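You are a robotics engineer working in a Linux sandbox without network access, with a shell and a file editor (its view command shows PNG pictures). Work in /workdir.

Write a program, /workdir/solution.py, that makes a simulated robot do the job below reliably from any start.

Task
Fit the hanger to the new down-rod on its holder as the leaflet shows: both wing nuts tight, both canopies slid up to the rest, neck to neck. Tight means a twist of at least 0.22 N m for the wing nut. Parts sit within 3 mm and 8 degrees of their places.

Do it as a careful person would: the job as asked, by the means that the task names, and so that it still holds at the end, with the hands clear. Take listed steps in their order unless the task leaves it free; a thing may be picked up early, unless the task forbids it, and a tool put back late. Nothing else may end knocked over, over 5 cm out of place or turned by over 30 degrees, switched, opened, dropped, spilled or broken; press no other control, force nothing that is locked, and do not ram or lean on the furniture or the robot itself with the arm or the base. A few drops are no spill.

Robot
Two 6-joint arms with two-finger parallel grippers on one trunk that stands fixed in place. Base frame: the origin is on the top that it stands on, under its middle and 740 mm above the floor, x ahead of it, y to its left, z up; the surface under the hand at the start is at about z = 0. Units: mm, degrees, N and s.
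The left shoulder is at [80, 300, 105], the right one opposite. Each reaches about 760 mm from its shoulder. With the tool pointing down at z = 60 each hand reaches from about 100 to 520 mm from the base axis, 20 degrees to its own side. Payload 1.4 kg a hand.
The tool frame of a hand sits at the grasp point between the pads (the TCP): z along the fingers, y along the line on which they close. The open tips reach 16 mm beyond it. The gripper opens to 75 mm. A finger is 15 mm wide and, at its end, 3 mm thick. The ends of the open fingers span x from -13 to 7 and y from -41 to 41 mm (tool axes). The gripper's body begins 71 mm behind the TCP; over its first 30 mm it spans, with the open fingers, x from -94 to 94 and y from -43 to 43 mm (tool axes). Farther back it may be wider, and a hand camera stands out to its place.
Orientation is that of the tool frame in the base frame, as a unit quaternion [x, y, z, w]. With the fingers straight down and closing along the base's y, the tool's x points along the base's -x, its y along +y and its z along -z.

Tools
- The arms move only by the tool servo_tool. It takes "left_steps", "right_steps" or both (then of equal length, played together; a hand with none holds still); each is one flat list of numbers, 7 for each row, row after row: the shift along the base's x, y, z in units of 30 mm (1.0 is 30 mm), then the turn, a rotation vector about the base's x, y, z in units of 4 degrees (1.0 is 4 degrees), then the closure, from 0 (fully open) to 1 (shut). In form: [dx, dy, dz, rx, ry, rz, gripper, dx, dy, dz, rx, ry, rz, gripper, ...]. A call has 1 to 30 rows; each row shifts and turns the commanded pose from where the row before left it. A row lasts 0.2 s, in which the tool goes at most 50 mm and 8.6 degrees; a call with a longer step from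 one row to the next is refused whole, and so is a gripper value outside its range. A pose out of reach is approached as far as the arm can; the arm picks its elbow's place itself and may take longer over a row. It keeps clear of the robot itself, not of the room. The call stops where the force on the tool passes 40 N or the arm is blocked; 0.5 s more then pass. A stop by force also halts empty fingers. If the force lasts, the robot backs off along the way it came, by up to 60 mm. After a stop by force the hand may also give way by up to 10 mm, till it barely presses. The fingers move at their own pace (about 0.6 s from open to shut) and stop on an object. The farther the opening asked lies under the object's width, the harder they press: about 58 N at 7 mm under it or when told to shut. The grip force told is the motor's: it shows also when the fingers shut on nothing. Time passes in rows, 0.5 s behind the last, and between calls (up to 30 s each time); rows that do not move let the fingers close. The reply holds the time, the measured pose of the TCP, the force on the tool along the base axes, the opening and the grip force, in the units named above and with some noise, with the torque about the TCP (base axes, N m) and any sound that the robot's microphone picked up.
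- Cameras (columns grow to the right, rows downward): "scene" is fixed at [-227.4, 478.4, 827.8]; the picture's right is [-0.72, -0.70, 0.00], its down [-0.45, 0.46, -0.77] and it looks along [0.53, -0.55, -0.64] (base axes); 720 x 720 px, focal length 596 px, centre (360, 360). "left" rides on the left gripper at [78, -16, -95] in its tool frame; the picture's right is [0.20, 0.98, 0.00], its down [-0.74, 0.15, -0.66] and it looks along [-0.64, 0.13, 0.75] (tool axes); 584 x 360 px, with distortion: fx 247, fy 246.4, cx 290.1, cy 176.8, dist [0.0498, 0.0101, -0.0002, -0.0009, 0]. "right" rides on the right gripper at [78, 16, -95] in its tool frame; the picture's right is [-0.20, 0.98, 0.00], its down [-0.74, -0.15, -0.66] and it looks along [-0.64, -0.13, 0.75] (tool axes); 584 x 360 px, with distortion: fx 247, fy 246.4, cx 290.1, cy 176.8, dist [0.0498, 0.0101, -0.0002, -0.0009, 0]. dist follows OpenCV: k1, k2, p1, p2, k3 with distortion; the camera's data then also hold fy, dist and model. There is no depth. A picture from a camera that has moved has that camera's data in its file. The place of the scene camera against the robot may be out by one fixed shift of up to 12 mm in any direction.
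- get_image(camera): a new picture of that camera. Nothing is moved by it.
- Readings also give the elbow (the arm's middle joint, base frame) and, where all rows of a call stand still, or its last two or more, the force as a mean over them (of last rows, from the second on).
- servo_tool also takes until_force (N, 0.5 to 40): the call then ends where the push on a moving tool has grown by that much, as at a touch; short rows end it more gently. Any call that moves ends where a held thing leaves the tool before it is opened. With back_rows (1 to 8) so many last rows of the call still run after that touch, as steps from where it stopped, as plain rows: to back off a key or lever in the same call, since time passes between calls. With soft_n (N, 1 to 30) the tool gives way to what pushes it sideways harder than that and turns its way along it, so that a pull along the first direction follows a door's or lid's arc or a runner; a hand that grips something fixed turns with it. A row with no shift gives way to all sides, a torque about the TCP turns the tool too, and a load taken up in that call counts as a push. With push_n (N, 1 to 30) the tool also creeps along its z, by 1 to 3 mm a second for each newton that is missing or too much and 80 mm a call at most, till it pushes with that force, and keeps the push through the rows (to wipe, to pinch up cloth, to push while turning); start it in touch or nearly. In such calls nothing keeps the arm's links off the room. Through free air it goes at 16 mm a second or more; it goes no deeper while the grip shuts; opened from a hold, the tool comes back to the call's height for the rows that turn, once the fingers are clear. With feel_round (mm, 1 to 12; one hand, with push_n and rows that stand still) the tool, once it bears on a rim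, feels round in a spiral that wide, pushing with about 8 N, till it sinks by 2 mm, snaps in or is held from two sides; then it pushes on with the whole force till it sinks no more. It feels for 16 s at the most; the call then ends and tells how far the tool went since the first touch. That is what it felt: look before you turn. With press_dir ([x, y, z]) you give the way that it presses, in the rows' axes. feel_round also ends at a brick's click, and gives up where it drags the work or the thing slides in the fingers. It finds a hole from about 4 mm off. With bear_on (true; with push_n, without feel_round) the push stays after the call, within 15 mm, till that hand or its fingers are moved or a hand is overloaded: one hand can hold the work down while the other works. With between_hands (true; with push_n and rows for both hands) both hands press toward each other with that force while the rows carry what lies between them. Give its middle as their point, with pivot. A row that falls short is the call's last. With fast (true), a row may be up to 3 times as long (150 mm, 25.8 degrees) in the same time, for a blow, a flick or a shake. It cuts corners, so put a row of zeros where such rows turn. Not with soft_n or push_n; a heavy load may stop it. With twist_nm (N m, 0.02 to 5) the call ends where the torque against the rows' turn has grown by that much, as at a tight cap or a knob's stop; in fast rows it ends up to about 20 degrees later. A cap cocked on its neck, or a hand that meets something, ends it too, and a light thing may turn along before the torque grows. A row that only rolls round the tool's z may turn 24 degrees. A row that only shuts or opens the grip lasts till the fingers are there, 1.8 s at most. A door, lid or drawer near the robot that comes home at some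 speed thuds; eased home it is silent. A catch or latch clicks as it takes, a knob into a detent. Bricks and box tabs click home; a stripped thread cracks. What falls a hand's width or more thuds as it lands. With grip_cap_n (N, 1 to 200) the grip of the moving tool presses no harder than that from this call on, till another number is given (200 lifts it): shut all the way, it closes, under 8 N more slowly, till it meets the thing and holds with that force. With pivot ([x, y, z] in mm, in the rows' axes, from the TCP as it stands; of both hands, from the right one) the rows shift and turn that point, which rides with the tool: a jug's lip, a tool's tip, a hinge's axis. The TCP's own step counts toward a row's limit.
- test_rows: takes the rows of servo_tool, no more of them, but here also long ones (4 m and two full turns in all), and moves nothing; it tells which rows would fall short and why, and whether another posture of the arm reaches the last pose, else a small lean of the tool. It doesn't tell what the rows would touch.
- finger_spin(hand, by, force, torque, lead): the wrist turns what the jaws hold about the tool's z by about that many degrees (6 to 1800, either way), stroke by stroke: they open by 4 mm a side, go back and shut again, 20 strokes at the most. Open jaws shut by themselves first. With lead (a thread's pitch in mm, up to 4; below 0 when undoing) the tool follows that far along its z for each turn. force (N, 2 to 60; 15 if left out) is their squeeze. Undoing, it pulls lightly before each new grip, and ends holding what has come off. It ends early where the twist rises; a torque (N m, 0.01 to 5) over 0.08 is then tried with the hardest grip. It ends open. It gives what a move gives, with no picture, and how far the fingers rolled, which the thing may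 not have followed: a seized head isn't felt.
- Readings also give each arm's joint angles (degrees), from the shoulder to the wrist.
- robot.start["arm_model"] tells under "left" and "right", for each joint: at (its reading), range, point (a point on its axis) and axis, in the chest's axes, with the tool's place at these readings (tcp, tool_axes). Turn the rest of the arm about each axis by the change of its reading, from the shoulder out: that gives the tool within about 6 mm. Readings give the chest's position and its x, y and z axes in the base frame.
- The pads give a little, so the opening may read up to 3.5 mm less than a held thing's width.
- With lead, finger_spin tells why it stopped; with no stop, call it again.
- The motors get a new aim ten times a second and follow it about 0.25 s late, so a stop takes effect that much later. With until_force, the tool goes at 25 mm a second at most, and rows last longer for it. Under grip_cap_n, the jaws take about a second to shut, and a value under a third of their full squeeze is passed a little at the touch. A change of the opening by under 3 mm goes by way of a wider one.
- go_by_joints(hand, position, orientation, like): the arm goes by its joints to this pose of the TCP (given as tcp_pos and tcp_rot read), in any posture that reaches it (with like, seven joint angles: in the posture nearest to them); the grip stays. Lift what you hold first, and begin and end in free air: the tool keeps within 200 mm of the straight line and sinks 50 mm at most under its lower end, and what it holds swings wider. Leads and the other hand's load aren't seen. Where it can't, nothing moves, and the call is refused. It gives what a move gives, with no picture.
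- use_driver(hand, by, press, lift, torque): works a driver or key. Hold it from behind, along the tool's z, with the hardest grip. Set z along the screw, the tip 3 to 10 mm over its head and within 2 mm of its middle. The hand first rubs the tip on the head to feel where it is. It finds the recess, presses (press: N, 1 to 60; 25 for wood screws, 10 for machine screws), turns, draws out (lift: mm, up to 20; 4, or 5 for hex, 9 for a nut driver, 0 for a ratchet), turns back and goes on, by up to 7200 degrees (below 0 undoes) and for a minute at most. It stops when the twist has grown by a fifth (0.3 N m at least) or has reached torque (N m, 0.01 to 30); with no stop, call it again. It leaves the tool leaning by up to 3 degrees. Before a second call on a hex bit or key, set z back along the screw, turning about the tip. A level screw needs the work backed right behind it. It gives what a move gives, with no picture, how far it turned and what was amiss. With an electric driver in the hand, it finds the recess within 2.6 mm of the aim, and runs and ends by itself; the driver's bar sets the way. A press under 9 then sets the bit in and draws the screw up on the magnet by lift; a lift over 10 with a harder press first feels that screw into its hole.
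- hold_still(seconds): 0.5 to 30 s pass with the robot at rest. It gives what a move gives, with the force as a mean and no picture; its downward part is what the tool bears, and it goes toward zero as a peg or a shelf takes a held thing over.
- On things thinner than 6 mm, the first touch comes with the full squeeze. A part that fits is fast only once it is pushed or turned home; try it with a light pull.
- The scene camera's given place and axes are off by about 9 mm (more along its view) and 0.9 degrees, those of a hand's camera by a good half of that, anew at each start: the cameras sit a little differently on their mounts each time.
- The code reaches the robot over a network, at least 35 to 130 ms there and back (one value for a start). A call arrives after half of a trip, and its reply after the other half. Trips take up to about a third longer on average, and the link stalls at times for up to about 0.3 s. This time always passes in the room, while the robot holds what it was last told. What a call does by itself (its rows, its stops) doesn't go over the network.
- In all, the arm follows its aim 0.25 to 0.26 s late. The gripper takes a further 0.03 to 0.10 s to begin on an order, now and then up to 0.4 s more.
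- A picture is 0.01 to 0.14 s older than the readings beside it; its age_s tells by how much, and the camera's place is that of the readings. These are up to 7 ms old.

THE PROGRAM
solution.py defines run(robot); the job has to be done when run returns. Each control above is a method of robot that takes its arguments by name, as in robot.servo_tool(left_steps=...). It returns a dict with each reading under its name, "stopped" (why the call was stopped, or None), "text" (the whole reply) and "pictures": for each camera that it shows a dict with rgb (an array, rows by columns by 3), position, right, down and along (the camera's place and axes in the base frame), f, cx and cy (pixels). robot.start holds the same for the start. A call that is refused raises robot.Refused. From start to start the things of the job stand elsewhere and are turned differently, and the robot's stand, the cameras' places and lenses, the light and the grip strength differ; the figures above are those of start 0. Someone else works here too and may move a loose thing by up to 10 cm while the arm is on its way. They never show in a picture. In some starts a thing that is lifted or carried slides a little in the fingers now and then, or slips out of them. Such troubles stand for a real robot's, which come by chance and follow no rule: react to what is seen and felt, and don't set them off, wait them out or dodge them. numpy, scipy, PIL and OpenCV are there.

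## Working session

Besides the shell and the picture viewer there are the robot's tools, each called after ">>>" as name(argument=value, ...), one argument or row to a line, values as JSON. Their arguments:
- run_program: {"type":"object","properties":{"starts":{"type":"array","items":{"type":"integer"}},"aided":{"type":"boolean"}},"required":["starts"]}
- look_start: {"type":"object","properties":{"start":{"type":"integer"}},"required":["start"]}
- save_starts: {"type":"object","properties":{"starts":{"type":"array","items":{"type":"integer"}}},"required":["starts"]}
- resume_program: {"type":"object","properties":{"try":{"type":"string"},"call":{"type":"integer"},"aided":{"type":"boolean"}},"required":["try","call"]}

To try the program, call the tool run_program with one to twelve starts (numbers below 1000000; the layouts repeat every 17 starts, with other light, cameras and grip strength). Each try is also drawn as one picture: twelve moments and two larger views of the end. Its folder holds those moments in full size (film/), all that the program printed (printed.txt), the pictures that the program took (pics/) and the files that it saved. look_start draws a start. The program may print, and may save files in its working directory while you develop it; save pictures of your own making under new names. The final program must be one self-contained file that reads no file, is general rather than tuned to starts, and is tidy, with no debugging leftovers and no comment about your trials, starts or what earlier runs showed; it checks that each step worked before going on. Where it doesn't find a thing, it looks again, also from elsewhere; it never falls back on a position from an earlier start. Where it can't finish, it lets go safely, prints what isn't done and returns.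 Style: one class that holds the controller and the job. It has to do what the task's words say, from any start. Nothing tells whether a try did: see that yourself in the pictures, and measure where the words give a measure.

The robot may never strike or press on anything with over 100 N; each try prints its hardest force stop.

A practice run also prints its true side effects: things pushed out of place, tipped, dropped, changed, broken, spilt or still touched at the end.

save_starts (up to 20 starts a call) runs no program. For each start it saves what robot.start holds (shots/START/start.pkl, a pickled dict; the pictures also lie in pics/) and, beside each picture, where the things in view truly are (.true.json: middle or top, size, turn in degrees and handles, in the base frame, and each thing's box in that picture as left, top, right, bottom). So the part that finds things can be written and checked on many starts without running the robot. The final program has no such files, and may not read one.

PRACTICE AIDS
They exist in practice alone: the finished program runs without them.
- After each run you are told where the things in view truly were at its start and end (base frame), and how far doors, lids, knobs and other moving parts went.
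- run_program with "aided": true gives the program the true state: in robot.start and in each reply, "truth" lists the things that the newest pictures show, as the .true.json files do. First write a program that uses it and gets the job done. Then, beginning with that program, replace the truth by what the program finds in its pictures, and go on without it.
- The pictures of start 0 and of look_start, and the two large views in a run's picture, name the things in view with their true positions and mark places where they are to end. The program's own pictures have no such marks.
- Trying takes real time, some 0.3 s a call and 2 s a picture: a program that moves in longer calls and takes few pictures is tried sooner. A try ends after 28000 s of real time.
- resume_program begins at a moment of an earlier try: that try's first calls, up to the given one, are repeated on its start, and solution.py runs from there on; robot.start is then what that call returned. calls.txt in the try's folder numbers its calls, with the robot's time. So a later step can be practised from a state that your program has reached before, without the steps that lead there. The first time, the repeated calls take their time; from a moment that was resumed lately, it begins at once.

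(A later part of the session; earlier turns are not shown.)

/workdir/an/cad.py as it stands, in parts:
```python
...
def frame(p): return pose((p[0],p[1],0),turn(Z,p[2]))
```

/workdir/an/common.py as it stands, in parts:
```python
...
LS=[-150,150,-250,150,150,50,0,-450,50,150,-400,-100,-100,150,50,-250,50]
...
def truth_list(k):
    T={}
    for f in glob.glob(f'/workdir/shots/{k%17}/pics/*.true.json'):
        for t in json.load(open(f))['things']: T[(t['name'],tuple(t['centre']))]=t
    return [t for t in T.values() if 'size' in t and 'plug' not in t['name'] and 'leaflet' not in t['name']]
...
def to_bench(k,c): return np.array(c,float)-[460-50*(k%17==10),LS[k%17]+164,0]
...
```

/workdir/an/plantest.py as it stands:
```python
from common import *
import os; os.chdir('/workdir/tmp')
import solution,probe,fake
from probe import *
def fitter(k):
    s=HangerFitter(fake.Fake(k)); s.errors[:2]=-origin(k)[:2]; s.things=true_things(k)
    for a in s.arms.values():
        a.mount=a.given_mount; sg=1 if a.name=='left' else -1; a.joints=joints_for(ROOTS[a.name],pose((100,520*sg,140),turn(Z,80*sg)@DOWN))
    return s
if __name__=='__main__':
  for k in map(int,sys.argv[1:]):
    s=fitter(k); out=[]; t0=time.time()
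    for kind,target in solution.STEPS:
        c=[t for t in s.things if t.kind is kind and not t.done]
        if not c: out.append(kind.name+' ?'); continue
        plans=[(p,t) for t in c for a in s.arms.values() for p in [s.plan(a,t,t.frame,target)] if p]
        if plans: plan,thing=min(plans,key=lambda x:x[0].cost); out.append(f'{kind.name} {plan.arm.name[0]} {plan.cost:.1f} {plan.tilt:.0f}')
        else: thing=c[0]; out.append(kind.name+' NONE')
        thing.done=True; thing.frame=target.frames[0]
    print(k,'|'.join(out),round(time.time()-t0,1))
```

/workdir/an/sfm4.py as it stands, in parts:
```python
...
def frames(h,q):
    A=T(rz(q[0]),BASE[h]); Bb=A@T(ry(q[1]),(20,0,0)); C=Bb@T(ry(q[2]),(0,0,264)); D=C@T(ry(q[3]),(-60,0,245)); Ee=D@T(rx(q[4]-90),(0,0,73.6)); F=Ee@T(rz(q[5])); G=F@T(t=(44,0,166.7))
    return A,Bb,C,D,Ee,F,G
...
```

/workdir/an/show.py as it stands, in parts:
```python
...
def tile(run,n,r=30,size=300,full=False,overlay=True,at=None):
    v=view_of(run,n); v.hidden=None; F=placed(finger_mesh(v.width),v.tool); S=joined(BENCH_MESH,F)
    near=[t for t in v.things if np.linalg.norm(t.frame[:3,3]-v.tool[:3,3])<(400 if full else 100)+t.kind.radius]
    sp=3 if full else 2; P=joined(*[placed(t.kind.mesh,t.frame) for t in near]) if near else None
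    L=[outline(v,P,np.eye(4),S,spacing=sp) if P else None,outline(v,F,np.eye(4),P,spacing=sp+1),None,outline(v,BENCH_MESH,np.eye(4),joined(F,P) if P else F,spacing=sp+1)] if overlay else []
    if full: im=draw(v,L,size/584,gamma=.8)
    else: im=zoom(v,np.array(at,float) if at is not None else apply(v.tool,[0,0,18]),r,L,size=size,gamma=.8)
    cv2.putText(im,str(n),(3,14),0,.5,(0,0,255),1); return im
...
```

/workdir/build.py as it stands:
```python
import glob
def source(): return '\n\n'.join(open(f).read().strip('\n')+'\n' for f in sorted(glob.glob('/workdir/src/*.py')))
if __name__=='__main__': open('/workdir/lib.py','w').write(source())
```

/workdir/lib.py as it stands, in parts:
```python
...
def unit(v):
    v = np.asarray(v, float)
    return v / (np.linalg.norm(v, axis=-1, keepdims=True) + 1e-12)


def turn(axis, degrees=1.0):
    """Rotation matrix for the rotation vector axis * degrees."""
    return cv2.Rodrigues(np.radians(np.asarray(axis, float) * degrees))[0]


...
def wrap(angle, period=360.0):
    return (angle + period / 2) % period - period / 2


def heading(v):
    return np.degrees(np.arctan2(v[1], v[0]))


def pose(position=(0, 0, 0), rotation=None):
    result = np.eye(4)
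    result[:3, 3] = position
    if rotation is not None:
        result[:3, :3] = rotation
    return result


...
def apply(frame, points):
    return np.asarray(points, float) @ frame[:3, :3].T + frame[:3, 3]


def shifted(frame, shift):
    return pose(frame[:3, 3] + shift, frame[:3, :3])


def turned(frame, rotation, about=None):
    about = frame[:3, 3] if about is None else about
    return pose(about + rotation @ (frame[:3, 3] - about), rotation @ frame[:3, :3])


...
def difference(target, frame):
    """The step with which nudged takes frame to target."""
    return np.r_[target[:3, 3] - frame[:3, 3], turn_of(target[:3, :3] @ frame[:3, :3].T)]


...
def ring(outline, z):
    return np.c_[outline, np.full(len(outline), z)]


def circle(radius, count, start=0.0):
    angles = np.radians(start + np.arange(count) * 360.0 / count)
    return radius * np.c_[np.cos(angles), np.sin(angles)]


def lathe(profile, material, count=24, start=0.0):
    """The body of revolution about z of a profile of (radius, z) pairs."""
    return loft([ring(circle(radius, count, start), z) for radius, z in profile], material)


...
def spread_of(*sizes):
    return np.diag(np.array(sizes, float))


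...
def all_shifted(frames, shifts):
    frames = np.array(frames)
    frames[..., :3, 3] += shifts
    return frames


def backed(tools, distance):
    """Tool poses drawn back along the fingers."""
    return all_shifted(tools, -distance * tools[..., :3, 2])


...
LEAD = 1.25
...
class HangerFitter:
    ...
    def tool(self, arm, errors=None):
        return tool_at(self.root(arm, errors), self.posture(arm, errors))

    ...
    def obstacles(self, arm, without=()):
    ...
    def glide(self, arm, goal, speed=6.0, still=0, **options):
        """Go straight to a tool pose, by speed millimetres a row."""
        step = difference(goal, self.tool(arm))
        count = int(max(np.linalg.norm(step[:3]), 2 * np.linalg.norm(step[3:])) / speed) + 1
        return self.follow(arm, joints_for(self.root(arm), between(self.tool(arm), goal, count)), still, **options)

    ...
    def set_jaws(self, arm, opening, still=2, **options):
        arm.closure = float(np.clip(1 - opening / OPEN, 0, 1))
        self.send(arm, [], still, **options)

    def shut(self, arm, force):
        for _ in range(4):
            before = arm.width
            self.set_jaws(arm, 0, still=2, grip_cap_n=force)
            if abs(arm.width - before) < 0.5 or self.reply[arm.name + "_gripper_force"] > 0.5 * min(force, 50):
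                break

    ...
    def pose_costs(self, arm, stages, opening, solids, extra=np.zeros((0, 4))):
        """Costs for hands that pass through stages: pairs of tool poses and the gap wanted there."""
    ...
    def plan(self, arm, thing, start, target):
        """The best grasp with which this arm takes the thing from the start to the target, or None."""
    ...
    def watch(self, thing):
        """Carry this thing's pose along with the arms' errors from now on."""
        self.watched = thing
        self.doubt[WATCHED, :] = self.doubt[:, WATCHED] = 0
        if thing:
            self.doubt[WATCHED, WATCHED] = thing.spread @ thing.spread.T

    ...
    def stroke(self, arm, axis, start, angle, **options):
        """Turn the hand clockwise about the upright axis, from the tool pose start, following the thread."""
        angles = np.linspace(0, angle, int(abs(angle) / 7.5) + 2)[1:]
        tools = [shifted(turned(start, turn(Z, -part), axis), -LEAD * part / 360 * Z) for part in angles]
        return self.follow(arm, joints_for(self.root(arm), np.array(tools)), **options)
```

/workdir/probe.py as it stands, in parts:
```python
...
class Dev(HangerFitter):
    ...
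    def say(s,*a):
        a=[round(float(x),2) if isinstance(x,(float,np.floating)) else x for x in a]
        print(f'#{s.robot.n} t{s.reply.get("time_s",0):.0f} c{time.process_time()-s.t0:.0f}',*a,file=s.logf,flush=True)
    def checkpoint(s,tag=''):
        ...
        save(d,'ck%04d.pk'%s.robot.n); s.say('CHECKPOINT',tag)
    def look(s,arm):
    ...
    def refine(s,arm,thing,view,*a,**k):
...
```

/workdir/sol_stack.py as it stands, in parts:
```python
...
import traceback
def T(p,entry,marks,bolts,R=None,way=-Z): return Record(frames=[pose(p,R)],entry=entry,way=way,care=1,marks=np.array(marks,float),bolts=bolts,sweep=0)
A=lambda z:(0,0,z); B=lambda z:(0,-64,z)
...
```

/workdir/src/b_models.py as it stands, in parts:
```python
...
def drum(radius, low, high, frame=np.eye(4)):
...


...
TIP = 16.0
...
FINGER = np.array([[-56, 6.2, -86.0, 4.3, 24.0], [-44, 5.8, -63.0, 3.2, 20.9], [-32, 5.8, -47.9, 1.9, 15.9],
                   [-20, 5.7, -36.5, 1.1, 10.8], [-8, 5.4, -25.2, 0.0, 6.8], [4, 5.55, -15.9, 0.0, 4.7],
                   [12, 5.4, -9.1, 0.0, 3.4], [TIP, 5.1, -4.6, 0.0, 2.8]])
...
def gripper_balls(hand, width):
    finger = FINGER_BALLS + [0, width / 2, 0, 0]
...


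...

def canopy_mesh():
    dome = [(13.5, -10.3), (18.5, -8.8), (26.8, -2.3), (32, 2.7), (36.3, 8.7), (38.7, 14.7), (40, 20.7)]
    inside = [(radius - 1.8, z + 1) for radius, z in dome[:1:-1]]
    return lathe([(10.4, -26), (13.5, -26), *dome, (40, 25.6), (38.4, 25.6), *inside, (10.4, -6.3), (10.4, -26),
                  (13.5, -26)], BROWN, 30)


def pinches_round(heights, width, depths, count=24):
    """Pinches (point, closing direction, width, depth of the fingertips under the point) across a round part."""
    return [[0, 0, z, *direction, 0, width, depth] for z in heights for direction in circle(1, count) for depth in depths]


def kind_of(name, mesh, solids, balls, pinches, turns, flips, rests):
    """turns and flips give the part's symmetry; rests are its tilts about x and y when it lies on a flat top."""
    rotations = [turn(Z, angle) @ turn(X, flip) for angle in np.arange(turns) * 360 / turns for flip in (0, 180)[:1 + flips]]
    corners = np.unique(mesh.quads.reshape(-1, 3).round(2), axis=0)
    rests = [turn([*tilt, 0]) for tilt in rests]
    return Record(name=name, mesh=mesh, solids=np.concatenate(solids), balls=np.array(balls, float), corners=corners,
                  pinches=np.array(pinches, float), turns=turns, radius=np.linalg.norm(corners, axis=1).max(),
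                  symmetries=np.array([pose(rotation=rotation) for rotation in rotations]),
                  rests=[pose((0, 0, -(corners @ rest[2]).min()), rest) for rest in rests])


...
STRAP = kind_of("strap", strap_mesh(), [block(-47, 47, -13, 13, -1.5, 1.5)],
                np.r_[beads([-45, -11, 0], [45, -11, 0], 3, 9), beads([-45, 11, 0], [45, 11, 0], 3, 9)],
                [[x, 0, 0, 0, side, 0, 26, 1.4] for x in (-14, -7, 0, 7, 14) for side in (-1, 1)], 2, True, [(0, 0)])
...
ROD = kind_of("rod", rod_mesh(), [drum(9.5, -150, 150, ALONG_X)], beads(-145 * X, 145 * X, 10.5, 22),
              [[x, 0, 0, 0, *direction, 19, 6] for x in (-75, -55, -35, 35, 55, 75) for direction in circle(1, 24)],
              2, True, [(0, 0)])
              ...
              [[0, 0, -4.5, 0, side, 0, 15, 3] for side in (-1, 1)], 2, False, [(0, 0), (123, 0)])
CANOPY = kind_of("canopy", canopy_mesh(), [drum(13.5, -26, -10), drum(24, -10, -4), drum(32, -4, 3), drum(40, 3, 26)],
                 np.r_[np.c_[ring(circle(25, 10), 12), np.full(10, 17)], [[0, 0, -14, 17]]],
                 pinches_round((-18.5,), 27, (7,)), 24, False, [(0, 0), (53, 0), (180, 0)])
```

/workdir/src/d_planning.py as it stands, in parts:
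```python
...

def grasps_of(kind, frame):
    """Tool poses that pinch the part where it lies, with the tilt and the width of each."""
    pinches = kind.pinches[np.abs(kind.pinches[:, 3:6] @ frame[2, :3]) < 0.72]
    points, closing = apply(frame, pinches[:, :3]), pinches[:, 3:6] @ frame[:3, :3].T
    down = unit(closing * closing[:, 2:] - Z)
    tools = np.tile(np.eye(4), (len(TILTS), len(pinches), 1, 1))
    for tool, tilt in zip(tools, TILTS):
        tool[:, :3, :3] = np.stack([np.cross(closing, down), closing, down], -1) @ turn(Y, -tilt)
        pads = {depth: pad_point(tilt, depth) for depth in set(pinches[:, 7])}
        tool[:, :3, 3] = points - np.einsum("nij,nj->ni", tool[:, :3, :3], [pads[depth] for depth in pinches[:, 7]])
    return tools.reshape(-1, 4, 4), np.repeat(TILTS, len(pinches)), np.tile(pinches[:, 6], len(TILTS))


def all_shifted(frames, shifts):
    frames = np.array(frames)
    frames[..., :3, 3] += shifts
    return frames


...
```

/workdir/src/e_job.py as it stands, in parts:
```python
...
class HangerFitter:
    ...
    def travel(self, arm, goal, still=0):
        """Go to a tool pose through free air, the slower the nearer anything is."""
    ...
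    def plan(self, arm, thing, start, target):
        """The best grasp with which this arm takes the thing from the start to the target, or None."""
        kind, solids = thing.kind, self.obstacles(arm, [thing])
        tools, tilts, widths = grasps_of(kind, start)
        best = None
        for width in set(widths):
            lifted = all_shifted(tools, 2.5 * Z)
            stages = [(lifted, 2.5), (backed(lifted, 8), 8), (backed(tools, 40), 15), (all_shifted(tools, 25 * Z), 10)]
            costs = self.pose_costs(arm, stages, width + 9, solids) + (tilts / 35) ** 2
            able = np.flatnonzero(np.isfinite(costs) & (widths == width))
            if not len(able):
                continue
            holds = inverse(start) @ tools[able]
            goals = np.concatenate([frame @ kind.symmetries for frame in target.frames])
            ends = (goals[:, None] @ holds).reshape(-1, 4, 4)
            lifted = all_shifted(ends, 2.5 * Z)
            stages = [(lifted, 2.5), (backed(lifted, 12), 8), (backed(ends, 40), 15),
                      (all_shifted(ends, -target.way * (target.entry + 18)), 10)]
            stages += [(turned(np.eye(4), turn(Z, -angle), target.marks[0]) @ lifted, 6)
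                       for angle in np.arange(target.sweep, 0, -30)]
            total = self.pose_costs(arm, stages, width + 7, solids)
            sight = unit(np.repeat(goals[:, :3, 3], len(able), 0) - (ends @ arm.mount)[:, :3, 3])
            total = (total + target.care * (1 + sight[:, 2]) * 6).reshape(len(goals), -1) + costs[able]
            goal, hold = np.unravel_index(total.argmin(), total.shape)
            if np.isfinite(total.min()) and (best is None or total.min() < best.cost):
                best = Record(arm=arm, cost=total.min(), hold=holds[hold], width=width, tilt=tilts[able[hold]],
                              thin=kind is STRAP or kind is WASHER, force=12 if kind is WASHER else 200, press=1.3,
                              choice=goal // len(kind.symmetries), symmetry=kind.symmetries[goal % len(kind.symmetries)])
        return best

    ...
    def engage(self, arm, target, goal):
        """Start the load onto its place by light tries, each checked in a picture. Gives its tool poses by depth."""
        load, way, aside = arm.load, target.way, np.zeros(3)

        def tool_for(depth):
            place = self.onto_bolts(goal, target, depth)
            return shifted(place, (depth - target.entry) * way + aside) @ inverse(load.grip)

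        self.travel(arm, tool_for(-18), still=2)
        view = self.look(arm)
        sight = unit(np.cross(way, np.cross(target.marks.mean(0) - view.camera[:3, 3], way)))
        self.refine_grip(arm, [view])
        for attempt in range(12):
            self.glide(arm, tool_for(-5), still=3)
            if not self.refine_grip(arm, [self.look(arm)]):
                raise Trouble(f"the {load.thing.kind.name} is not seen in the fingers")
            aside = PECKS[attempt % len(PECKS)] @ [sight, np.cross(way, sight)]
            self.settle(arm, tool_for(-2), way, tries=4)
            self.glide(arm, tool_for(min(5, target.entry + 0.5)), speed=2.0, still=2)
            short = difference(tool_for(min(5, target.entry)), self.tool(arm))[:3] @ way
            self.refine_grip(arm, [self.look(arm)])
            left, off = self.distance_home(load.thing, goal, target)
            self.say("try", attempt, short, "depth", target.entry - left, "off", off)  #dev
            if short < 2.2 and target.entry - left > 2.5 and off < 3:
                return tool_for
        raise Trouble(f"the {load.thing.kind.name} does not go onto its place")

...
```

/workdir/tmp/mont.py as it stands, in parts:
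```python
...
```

View /workdir/tmp/a.png

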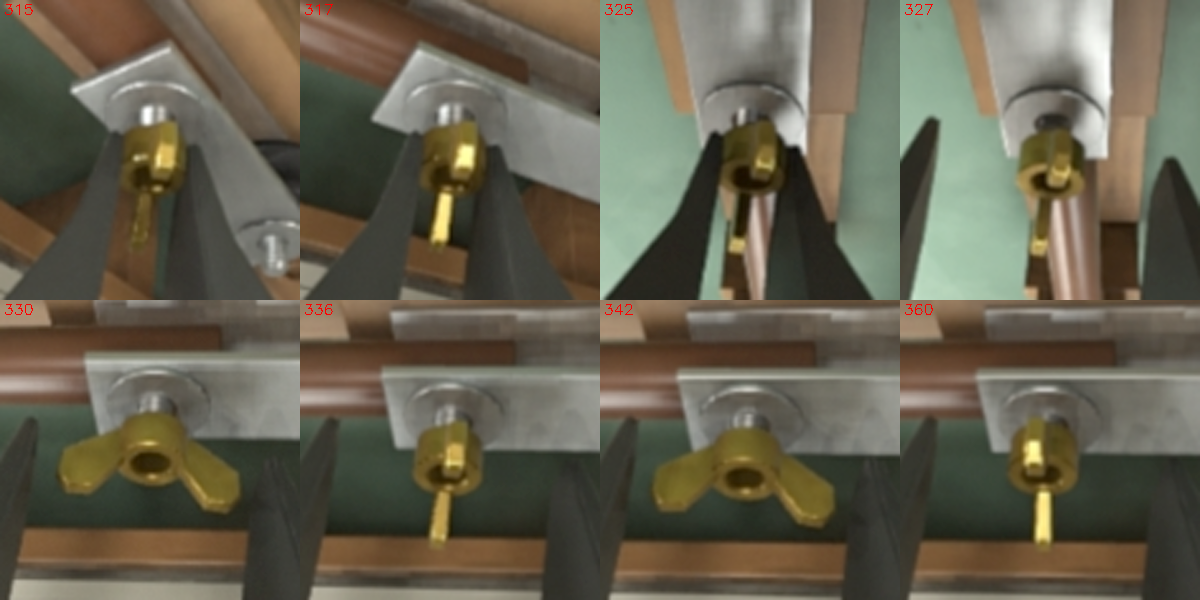

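```bash
cd /workdir
cat >> nutx.py <<'E'
def down(s):
    N=s.nut; goal,target,plan,thing,sweep=N.goal,N.target,N.plan,N.thing,N.sweep; a=plan.arm
    axis=apply(s.bolts[1].frame,21*Z); hold=plan.hold; wend=heading(goal[:3,0])-sweep
    def at(w): return pose((*axis[:2],thing.frame[2,3]),turn(Z,w))@hold
    for n in range(30):
        s.stroke(a,axis,at(wend),-92,still=2)
        thing.spread=spread_of(.4,.4,.4,1,1,5); s.watch(None); s.refine(a,thing,s.look(a))
        ang=90+wrap(heading(thing.frame[:3,0])-wend,90); begin=at(wend+ang); s.say('NUT before',thing.frame[:3,3],ang)
        if abs(ang-92)>3: s.glide(a,begin)
        s.shut(a,200); wd=a.width; z=thing.frame[2,3]
        if z>77.6:
            ok=s.stroke(a,axis,begin,ang,still=0,twist_nm=.25); s.say('NUT stroke',n,ok,wd,a.width,s.reply[a.name+'_torque'])
        else:
            s.checkpoint('slow')
            for part in np.arange(0,ang-1,6):
                ok=s.stroke(a,axis,turned(begin,turn(Z,-part),axis),6,still=2); tq=s.reply[a.name+'_torque']
                s.say('NUT step',part+6,'lag',difference(turned(begin,turn(Z,-part-6),axis),s.tool(a))[5],a.width,tq)
                if tq[2]>.6: s.checkpoint('tight'); s.look(a); s.set_jaws(a,50); s.refine(a,thing,s.look(a)); return
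        s.set_jaws(a,50); thing.frame=shifted(turned(thing.frame,turn(Z,-ang)),-LEAD/4*Z)
E
cat > solution.py <<'E'
import sys; sys.path.insert(0,'/workdir')
from probe import *
import traceback,nutx
def run(robot):
    s=Dev(robot)
    try: nutx.down(s)
    except Exception: s.say(traceback.format_exc())
E
echo "014_start8 363" > resume.txt; tail -3 runs/014_start8/calls.txt | cut -c1-150
```

```text
361 568.9 s servo_tool
362 572.3 s servo_tool
363 573.9 s servo_tool
```

>>> resume_program(
  try="014_start8",
  call=363,
  aided=true,
)

```text
start 8: the program ran to its end; ended at 805 s after 135 calls; force stops 0; side effects: none; picture: runs/015_start8/film.png
truly, at the start (base frame, mm): hanger bolt middle [373.0, 346.0, 29.0], turned 179.0 degrees; hanger bolt middle [190.0, 194.0, 21.0], turned 144.0 degrees; hanger strap middle [274.0, 205.0, 2.0], turned -107.0 degrees; new down-rod middle [156.0, -71.0, 9.0], turned 85.0 degrees; brass bush middle [228.0, 513.0, 9.0], turned 88.0 degrees; rubber reel middle [396.0, 207.0, 9.0], turned 26.0 degrees; hanger strap middle [326.0, -19.0, 4.0], turned -80.0 degrees; wide washer middle [421.0, 341.0, 9.0], turned -116.0 degrees; wide washer middle [361.0, 387.0, 9.0], turned -63.0 degrees; new canopy middle [428.0, -336.0, 26.0], turned -44.0 degrees; new canopy middle [398.0, -183.0, 26.0], turned 22.0 degrees; wing nut middle [329.0, 495.0, 9.0], turned -56.0 degrees; wing nut middle [593.0, 360.0, 9.0], turned 138.0 degrees; yellow plug middle [399.0, 542.0, 7.0], turned -90.0 degrees; hanger leaflet middle [606.0, 50.0, 214.0], turned -90.0 degrees; yellow test lead middle [287.0, 600.0, 3.0]
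truly, at the end (base frame, mm): hanger bolt middle [460.0, 150.0, 56.0], turned 143.0 degrees; hanger bolt middle [460.0, 214.0, 56.0], turned -30.0 degrees; hanger strap middle [460.0, 182.0, 42.0], turned 89.0 degrees; new down-rod middle [459.0, 16.0, 53.0], turned -90.0 degrees; rubber reel middle [461.0, 214.0, 53.0], turned -118.0 degrees; hanger strap middle [461.0, 183.0, 63.0], turned 89.0 degrees; wide washer middle [461.0, 150.0, 66.0], turned -130.0 degrees; wide washer middle [461.0, 214.0, 66.0], turned 82.0 degrees; new canopy middle [428.0, -336.0, 26.0], turned -44.0 degrees; new canopy middle [398.0, -183.0, 26.0], turned 22.0 degrees; wing nut middle [460.0, 150.0, 76.0], turned -17.0 degrees; hanger leaflet middle [606.0, 50.0, 214.0], turned -90.0 degrees; yellow plug middle [399.0, 542.0, 7.0], turned -90.0 degrees
```

```bash
cd /workdir/runs; grep "NUT before" 015_start8/log.txt | cut -c1-100 | awk '{printf "%s %s | ", $(NF-1), $NF}'; echo; grep "NUT stroke" 015_start8/log.txt | tail -3;  grep "NUT step\|Trace\|Error" 015_start8/log.txt | cut -c1-120 | tail -24; tail -2 015_start8/log.txt
```

```text
81.67] 106.14 | 81.38] 91.79 | 81.02] 91.31 | 80.79] 93.05 | 80.45] 95.44 | 80.22] 92.17 | 79.79] 92.82 | 79.63] 93.41 | 79.19] 94.31 | ] 94.92 | 78.58] 95.22 | 78.37] 93.36 | 78.04] 94.11 | 77.73] 94.96 | 77.41] 94.68 | ] 94.3 | 76.73] 91.26 | 
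#425 t704 c8 NUT stroke 11 True 13.9 13.9 [-0.01, -0.03, 0.08]
#430 t715 c9 NUT stroke 12 True 37.5 37.5 [-0.01, -0.05, 0.05]
#435 t725 c9 NUT stroke 13 True 14.1 14.1 [-0.01, -0.07, 0.05]
#468 t769 c11 NUT step 54.0 lag 0.05 13.9 [0.04, -0.06, 0.09]
#469 t770 c11 NUT step 60.0 lag -0.05 13.9 [0.02, -0.08, 0.13]
#470 t772 c11 NUT step 66.0 lag -0.02 13.9 [0.02, -0.04, 0.1]
#471 t773 c11 NUT step 72.0 lag -0.04 13.9 [0.01, -0.07, 0.08]
#472 t774 c11 NUT step 78.0 lag 0.09 13.9 [0.03, -0.09, 0.09]
#473 t775 c11 NUT step 84.0 lag 0.31 13.9 [0.04, -0.08, 0.08]
#474 t776 c11 NUT step 90.0 lag 0.09 13.9 [0.0, -0.06, 0.08]
#475 t777 c11 NUT step 96.0 lag 0.4 13.9 [-0.02, -0.05, 0.08]
#480 t785 c12 NUT step 6.0 lag -0.04 37.5 [0.07, 0.01, 0.08]
#481 t786 c12 NUT step 12.0 lag -0.05 37.5 [0.05, -0.07, 0.14]
#482 t788 c12 NUT step 18.0 lag -0.01 37.5 [0.14, -0.08, 0.13]
#483 t789 c12 NUT step 24.0 lag -0.1 37.5 [0.08, -0.1, 0.1]
#484 t790 c12 NUT step 30.0 lag -0.04 37.5 [-0.01, -0.1, 0.11]
#485 t791 c12 NUT step 36.0 lag -0.19 37.5 [-0.07, -0.07, 0.14]
#486 t793 c12 NUT step 42.0 lag -0.24 37.5 [-0.12, -0.05, 0.15]
#487 t794 c12 NUT step 48.0 lag -0.82 37.5 [0.01, -0.05, 0.18]
#488 t795 c12 NUT step 54.0 lag -0.91 37.5 [-0.07, 0.0, 0.2]
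#489 t796 c12 NUT step 60.0 lag -0.93 37.5 [-0.03, -0.05, 0.27]
#490 t797 c12 NUT step 66.0 lag -1.14 37.5 [-0.01, -0.05, 0.31]
#491 t798 c12 NUT step 72.0 lag -1.58 37.5 [0.01, -0.06, 0.41]
#492 t800 c12 NUT step 78.0 lag -1.79 37.5 [0.01, -0.05, 0.47]
#493 t801 c12 NUT step 84.0 lag -2.1 37.5 [0.07, 0.01, 0.51]
#494 t802 c12 NUT step 90.0 lag -2.66 37.5 [0.04, -0.02, 0.6]
#495 t803 c12 NUT step 96.0 lag -2.69 37.5 [0.02, -0.02, 0.64]
#498 t805 c12 look l 1 0.8 374 0.48
#498 t805 c13   refine wing nut True 0.36 103 [ 0.54  0.44 -0.05 -0.68  0.05 12.73] [ -0.22 -64.22  76.62]
```

```bash
cd /workdir
cd an && cat > t3.py <<'E'
from common import *
for k in range(17):
    T=truth_list(k); print(k,LS[k],len(T),[(to_bench(k,t['centre']).astype(int).tolist(),int(t['tilt']),int(t['yaw'])) for t in T if 'canopy' in t['name']], [(t['name'][-6:],to_bench(k,t['centre']).astype(int).tolist(),int(t['tilt'])) for t in T if 'canopy' not in t['name'] and t['tilt']>3])
print([t for t in truth_list(8) if 'canopy' in t['name']])
E
python t3.py
```

```text
0 -150 11 [([-22, -415, 26], 90, 11)] []
1 150 13 [([-243, -509, 26], 90, -67), ([-128, -605, 26], 90, -59)] [('r reel', [45, 252, 14], 14)]
2 -250 13 [([-51, -286, 26], 90, -98), ([142, -534, 26], 90, 93)] [(' strap', [-157, -153, 9], 39), ('washer', [-127, 134, 13], 22), ('ng nut', [-37, 66, 6], 123)]
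3 150 13 [([-319, -303, 26], 90, -98), ([134, -654, 26], 103, 134)] []
4 150 13 [([-98, -317, 26], 90, 28), ([-48, -657, 26], 90, 100)] []
5 50 13 [([-12, -264, 26], 90, -4), ([-115, -660, 26], 90, -150)] []
6 0 12 [([7, -282, 26], 53, 97), ([-349, -322, 26], 90, -60)] [('r bolt', [-56, -144, 5], 94), (' strap', [-146, -208, 9], 9), ('washer', [-123, 195, 13], 22)]
7 -450 13 [([-22, -408, 26], 90, 129), ([-118, -497, 26], 90, 101)] []
8 50 13 [([-32, -550, 26], 53, -44), ([-62, -397, 26], 90, 22)] []
9 150 13 [([119, -501, 26], 35, -145), ([-67, -528, 26], 90, -108)] []
10 -400 13 [([-44, -270, 26], 90, 34), ([-19, -537, 26], 53, 3)] []
11 -100 13 [([-46, -434, 26], 90, 99), ([-79, -517, 26], 90, 64)] []
12 -100 12 [([-135, -461, 26], 90, 160), ([-6, -644, 26], 35, 60)] []
13 150 12 [([-11, -348, 26], 90, 78), ([147, -523, 26], 90, -9)] []
14 50 13 [([-209, -549, 26], 90, 69), ([129, -541, 26], 90, -32)] [('r reel', [-4, 66, 13], 12), (' strap', [-155, -145, 12], 21)]
15 -250 13 [([-34, -532, 26], 90, -84), ([-18, -301, 26], 90, 158)] [(' strap', [-109, -43, 8], 33)]
16 50 13 [([-45, -511, 26], 90, 34), ([148, -493, 26], 90, -62)] []
[{'name': 'new canopy', 'centre': [428.0, -336.0, 26.0], 'size': [52.0, 80.0, 80.0], 'yaw': -44.0, 'tilt': 53, 'foot_top_z': [-36.0, 87.0]}, {'name': 'new canopy', 'centre': [398.0, -183.0, 26.0], 'size': [52.0, 80.0, 80.0], 'yaw': 22.0, 'tilt': 90, 'foot_top_z': [0.0, 52.0]}]
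```

```bash
cd /workdir && python - <<'E'
p='src/b_models.py'; s=open(p).read()
a=s.index('def canopy_mesh'); b=s.index('def pinches_round')
s=s[:a]+'''DOME = [(13.5, -10.3), (18.5, -8.8), (26.8, -2.3), (32, 2.7), (36.3, 8.7), (38.7, 14.7), (40, 20.7)]
CANOPY_PROFILE = np.array([(10.4, -26), (13.5, -26), *DOME, (40, 25.6), (38.4, 25.6),
                           *[(radius - 1.8, z + 1) for radius, z in DOME[:1:-1]], (10.4, -6.3), (10.4, -26), (13.5, -26)])
TILTS = np.arange(-37.5, 60.1, 7.5)


def pad_point(tilt, depth):
    """The point of the pad that lies depth above the finger's lowest point, with the camera tilted down by tilt."""
    aside, _, down = turn(Y, -tilt)
    corners = np.array([[FINGER[-1, 1], 0, TIP], [FINGER[-1, 2], 0, TIP]])
    low, high = corners[np.argsort(-corners @ down)]
    share = min(0.5, 0.45 * depth / max((low - high) @ down, 1e-6))
    return ((low + share * (high - low)) @ aside) * aside + (low @ down - depth) * down


def pinching(point, closing, down, tilt, depth):
    """The tool pose that comes along down, tilted about the closing direction, and reaches depth past the point."""
    return pose(point, np.c_[np.cross(closing, down), closing, down] @ turn(Y, -tilt)) @ pose(-pad_point(tilt, depth))


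def canopy_holds():
    """Tool poses in the canopy's frame that pinch its rim or its neck and keep clear of the rest, with their widths."""
    wall = cKDTree(np.concatenate([np.linspace(a, b, 12) for a, b in zip(CANOPY_PROFILE, CANOPY_PROFILE[1:])]))
    holds = []
    for point, closing, down, depth, width in (((39.2, 0, 20), X, -Z, 4.5, 3.0), ((0, 0, -20), Y, -X, 7, 27.0)):
        balls = gripper_balls("left", width + 9)
        for side in (-1, 1):
            for tilt in TILTS:
                tool = pinching(point, side * closing, down, tilt, depth)
                x, y, z = apply(tool, balls[:, :3]).T
                if (wall.query(np.c_[np.hypot(x, y), z])[0] - balls[:, 3]).min() > 2.5:
                    holds += [(pose(rotation=turn(Z, angle)) @ tool, width) for angle in range(0, 360, 15)]
    return holds


'''+s[b:]
s=s.replace("def kind_of(name, mesh, solids, balls, pinches, turns, flips, rests):","def kind_of(name, mesh, solids, balls, pinches, turns, flips, rests, holds=()):")
s=s.replace("pinches=np.array(pinches, float), turns=turns,","pinches=np.array(pinches, float).reshape(-1, 8), holds=list(holds), turns=turns,\n                 ")
a=s.index('CANOPY = kind_of')
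s=s[:a]+'''CANOPY = kind_of("canopy", lathe(CANOPY_PROFILE, BROWN, 30),
                 [drum(13.5, -26, -10), drum(24, -10, -4), drum(32, -4, 3), drum(40, 3, 26)],
                 np.r_[np.c_[ring(circle(25, 10), 12), np.full(10, 17)], [[0, 0, -14, 17]]],
                 [], 24, False, [(0, 0), (56.7, 0), (180, 0)], canopy_holds())
'''
open(p,'w').write(s)
p='src/d_planning.py'; s=open(p).read()
a=s.index('TILTS = '); b=s.index('def all_shifted')
s=s[:a]+'''
def grasps_of(kind, frame):
    """Tool poses that pinch the part where it lies, and the width of each."""
    if kind.holds:
        tools, widths = frame @ np.array([hold for hold, _ in kind.holds]), np.array([width for _, width in kind.holds])
        return tools[tools[:, 2, 2] < -0.2], widths[tools[:, 2, 2] < -0.2]
    pinches = kind.pinches[np.abs(kind.pinches[:, 3:6] @ frame[2, :3]) < 0.72]
    points, closing = apply(frame, pinches[:, :3]), pinches[:, 3:6] @ frame[:3, :3].T
    down = unit(closing * closing[:, 2:] - Z)
    tools = np.tile(np.eye(4), (len(TILTS), len(pinches), 1, 1))
    for tool, tilt in zip(tools, TILTS):
        tool[:, :3, :3] = np.stack([np.cross(closing, down), closing, down], -1) @ turn(Y, -tilt)
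        pads = {depth: pad_point(tilt, depth) for depth in set(pinches[:, 7])}
        tool[:, :3, 3] = points - np.einsum("nij,nj->ni", tool[:, :3, :3], [pads[depth] for depth in pinches[:, 7]])
    return tools.reshape(-1, 4, 4), np.tile(pinches[:, 6], len(TILTS))


'''+s[b:]
open(p,'w').write(s)
p='src/e_job.py'; s=open(p).read()
s=s.replace("tools, tilts, widths = grasps_of(kind, start)\n","tools, widths = grasps_of(kind, start)\n        tilts = np.degrees(np.arccos(-tools[:, 2, 2].clip(-1, 1))) * np.where(tools[:, 2, 0] > 0, -1, 1)\n")
s=s.replace("(target.entry + 18)), 10)]","(target.entry + target.approach)), 10)]")
s=s.replace("self.travel(arm, tool_for(-18), still=2)","self.travel(arm, tool_for(-target.approach), still=2)")
open(p,'w').write(s)
s=open('sol_stack.py').read(); s=s.replace("sweep=0)","sweep=0,approach=18)"); open('sol_stack.py','w').write(s)
s=open('an/plantest.py').read(); s=s.replace("import solution,probe,fake","import sol_stack as solution,probe,fake"); open('an/plantest.py','w').write(s)
E
cd an && cat > t4.py <<'E'
from plantest import *
print(len(CANOPY.holds),[(round(w),round(np.degrees(np.arcsin(h[2,0])))) for h,w in CANOPY.holds[::24]])
def target(first,y):
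    R=turn(X,-90 if first else 90)
    entry=y+349.4+(-6.3 if first else 26)
    return Record(frames=[pose((0,y,52.5),R)],entry=entry,way=Y,care=.5,marks=np.zeros((1,3)),bolts=[],sweep=0,approach=45 if first else 18)
for k in range(17):
    s=fitter(k); cans=[t for t in s.things if t.kind is CANOPY]
    base=[Record(kind=STRAP,frame=pose((0,-32,63.5),turn(Z,90))),Record(kind=ROD,frame=pose((0,-199,52.5),turn(Z,90)))]; t0=time.time()
    for c in cans:
        if not c.plain: c.frame=pose(c.frame[:3,3],c.frame[:3,:3]@turn(Y,56.7))
    out=[]
    for c in cans:
        o=[]
        for first,y in ((1,-246.6),(1,-311),(0,-298.6),(0,-315)):
            s.things=base+(cans if first else [c,Record(kind=CANOPY,frame=target(1,-246.6).frames[0])])
            P=[p for a in s.arms.values() for p in [s.plan(a,c,c.frame,target(first,y))] if p]
            p=min(P,key=lambda p:p.cost) if P else None
            o.append(f'{p.arm.name[0]}{p.width:.0f} {p.cost:4.1f} {p.tilt:3.0f}' if p else '----')
        out.append(('S ' if c.plain else 'L ')+', '.join(o))
    print(k,' | '.join(out),round(time.time()-t0))
E
python t4.py
```

```text
624 [(3, -7), (3, -15), (3, -22), (3, -30), (3, -38), (3, -45), (3, -7), (3, -15), (3, -22), (3, -30), (3, -38), (3, -45), (27, -68), (27, -60), (27, -53), (27, -45), (27, -38), (27, -30), (27, 53), (27, 60), (27, 68), (27, 75), (27, 82), (27, 90), (27, 82), (27, 75)]
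0 S ----, ----, r3  3.6  45, ---- 1
1 S ----, ----, ----, ---- | S ----, ----, ----, ---- 3
2 S ----, ----, ----, ---- | S ----, ----, ----, ---- 1
3 S ----, ----, ----, ---- | L ----, ----, ----, ---- 2
4 S ----, ----, ----, ---- | S ----, ----, ----, ---- 3
5 S ----, ----, r3  2.6  45, ---- | S ----, ----, r3  2.6  45, ---- 2
6 L r27  6.3 -29, r27  5.1 -29, r27  4.6 -23, r27  4.5 -23 | S ----, ----, r3  2.8  45, ---- 2
7 S ----, ----, ----, ---- | S ----, ----, ----, ---- 1
8 L ----, ----, r3  2.8 -26, r27  3.8 -36 | S ----, ----, r3  2.6  45, ---- 2
9 L ----, ----, ----, ---- | S ----, ----, ----, ---- 2
10 S ----, ----, ----, ---- | L ----, ----, ----, ---- 1
11 S ----, ----, r3  2.6  45, ---- | S ----, ----, r3  2.6  45, ---- 2
12 S ----, ----, r3  2.6  45, ---- | L r27  1.3 -29, r27  1.3 -29, r3  1.5 -26, r27  1.5 -29 2
13 S ----, ----, ----, ---- | S ----, ----, ----, ---- 2
14 S ----, ----, r3  2.6  45, ---- | S ----, ----, r3  3.2  45, ---- 2
15 S ----, ----, ----, ---- | S ----, ----, ----, ---- 2
16 S ----, ----, r3  2.6  45, ---- | S ----, ----, r3  2.6  45, ---- 2
```

```bash
cd /workdir/an && cat > t5.py <<'E'
from plantest import *
def target(first,y):
    R=turn(X,-90 if first else 90)
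    entry=y+349.4+(-6.3 if first else 26)
    return Record(frames=[pose((0,y,52.5),R)],entry=entry,way=Y,care=.5,marks=np.zeros((1,3)),bolts=[],sweep=0,approach=45 if first else 18)
H=np.array([h for h,w in CANOPY.holds]); W=np.array([w for h,w in CANOPY.holds])
def tag(i): h=H[i]; return (int(W[i]),round(np.degrees(np.arctan2(-h[2,0],-h[2,2]) if W[i]<5 else np.arctan2(h[2,2],abs(h[2,0])))),'' if W[i]<5 else 'c' if h[2,0]>0 else 's')
print([tag(i) for i in range(0,len(H),24)])
for k in (0,1,2,5,7,10,11):
    s=fitter(k); base=[Record(kind=STRAP,frame=pose((0,-32,63.5),turn(Z,90))),Record(kind=ROD,frame=pose((0,-199,52.5),turn(Z,90)))]
    for first,y in ((1,-246.6),(1,-311),(0,-298.6)):
        s.things=base+([] if first else [Record(kind=CANOPY,frame=target(1,-246.6).frames[0])]); t=target(first,y); o=[]
        for a in s.arms.values():
            ends=t.frames[0]@H; sol=s.obstacles(a); c=np.zeros(len(H))
            for w in (3,27):
                e=ends[W==w]; c[W==w]=s.pose_costs(a,[(e,2.5),(backed(e,40),15),(all_shifted(e,-Y*(t.entry+t.approach)),10)],w+7,sol)
            n=np.isfinite(c).reshape(-1,24).sum(1); o.append(a.name[0]+' '+''.join('%x'%min(x,15) if x else '.' for x in n))
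        print(k,LS[k],first,y,*o)
E
python t5.py
```

```text
[(3, 7, ''), (3, 15, ''), (3, 23, ''), (3, 30, ''), (3, 38, ''), (3, 45, ''), (3, 7, ''), (3, 15, ''), (3, 23, ''), (3, 30, ''), (3, 38, ''), (3, 45, ''), (27, 23, 's'), (27, 30, 's'), (27, 38, 's'), (27, 45, 's'), (27, 53, 's'), (27, 60, 's'), (27, 38, 'c'), (27, 30, 'c'), (27, 23, 'c'), (27, 15, 'c'), (27, 7, 'c'), (27, 0, 'c'), (27, -7, 'c'), (27, -15, 'c')]
0 -150 1 -246.6 l .......................... r ............61....14666666
0 -150 1 -311 l .......................... r ............61....14666666
0 -150 0 -298.6 l .......................... r .....1......6...........66
1 150 1 -246.6 l .....................12344 r ............566666132211..
1 150 1 -311 l .....................12344 r ............666641145321..
1 150 0 -298.6 l ............5............. r ........................55
2 -250 1 -246.6 l .......................... r ..................14555666
2 -250 1 -311 l .......................... r ..................14555666
2 -250 0 -298.6 l .......................... r ............6...........63
5 50 1 -246.6 l .......................122 r ............6666661466311.
5 50 1 -311 l .......................122 r ............66663114666621
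5 50 0 -298.6 l ............4............. r .....2..................56
7 -450 1 -246.6 l .......................... r .....................12344
7 -450 1 -311 l .......................... r .....................12344
7 -450 0 -298.6 l .......................... r ............5.............
10 -400 1 -246.6 l .......................... r ....................234556
10 -400 1 -311 l .......................... r ....................234556
10 -400 0 -298.6 l .......................... r ............6.............
11 -100 1 -246.6 l .......................... r ............664...14666665
11 -100 1 -311 l .......................... r ............664...14666666
11 -100 0 -298.6 l .......................... r .....1......4...........66
```

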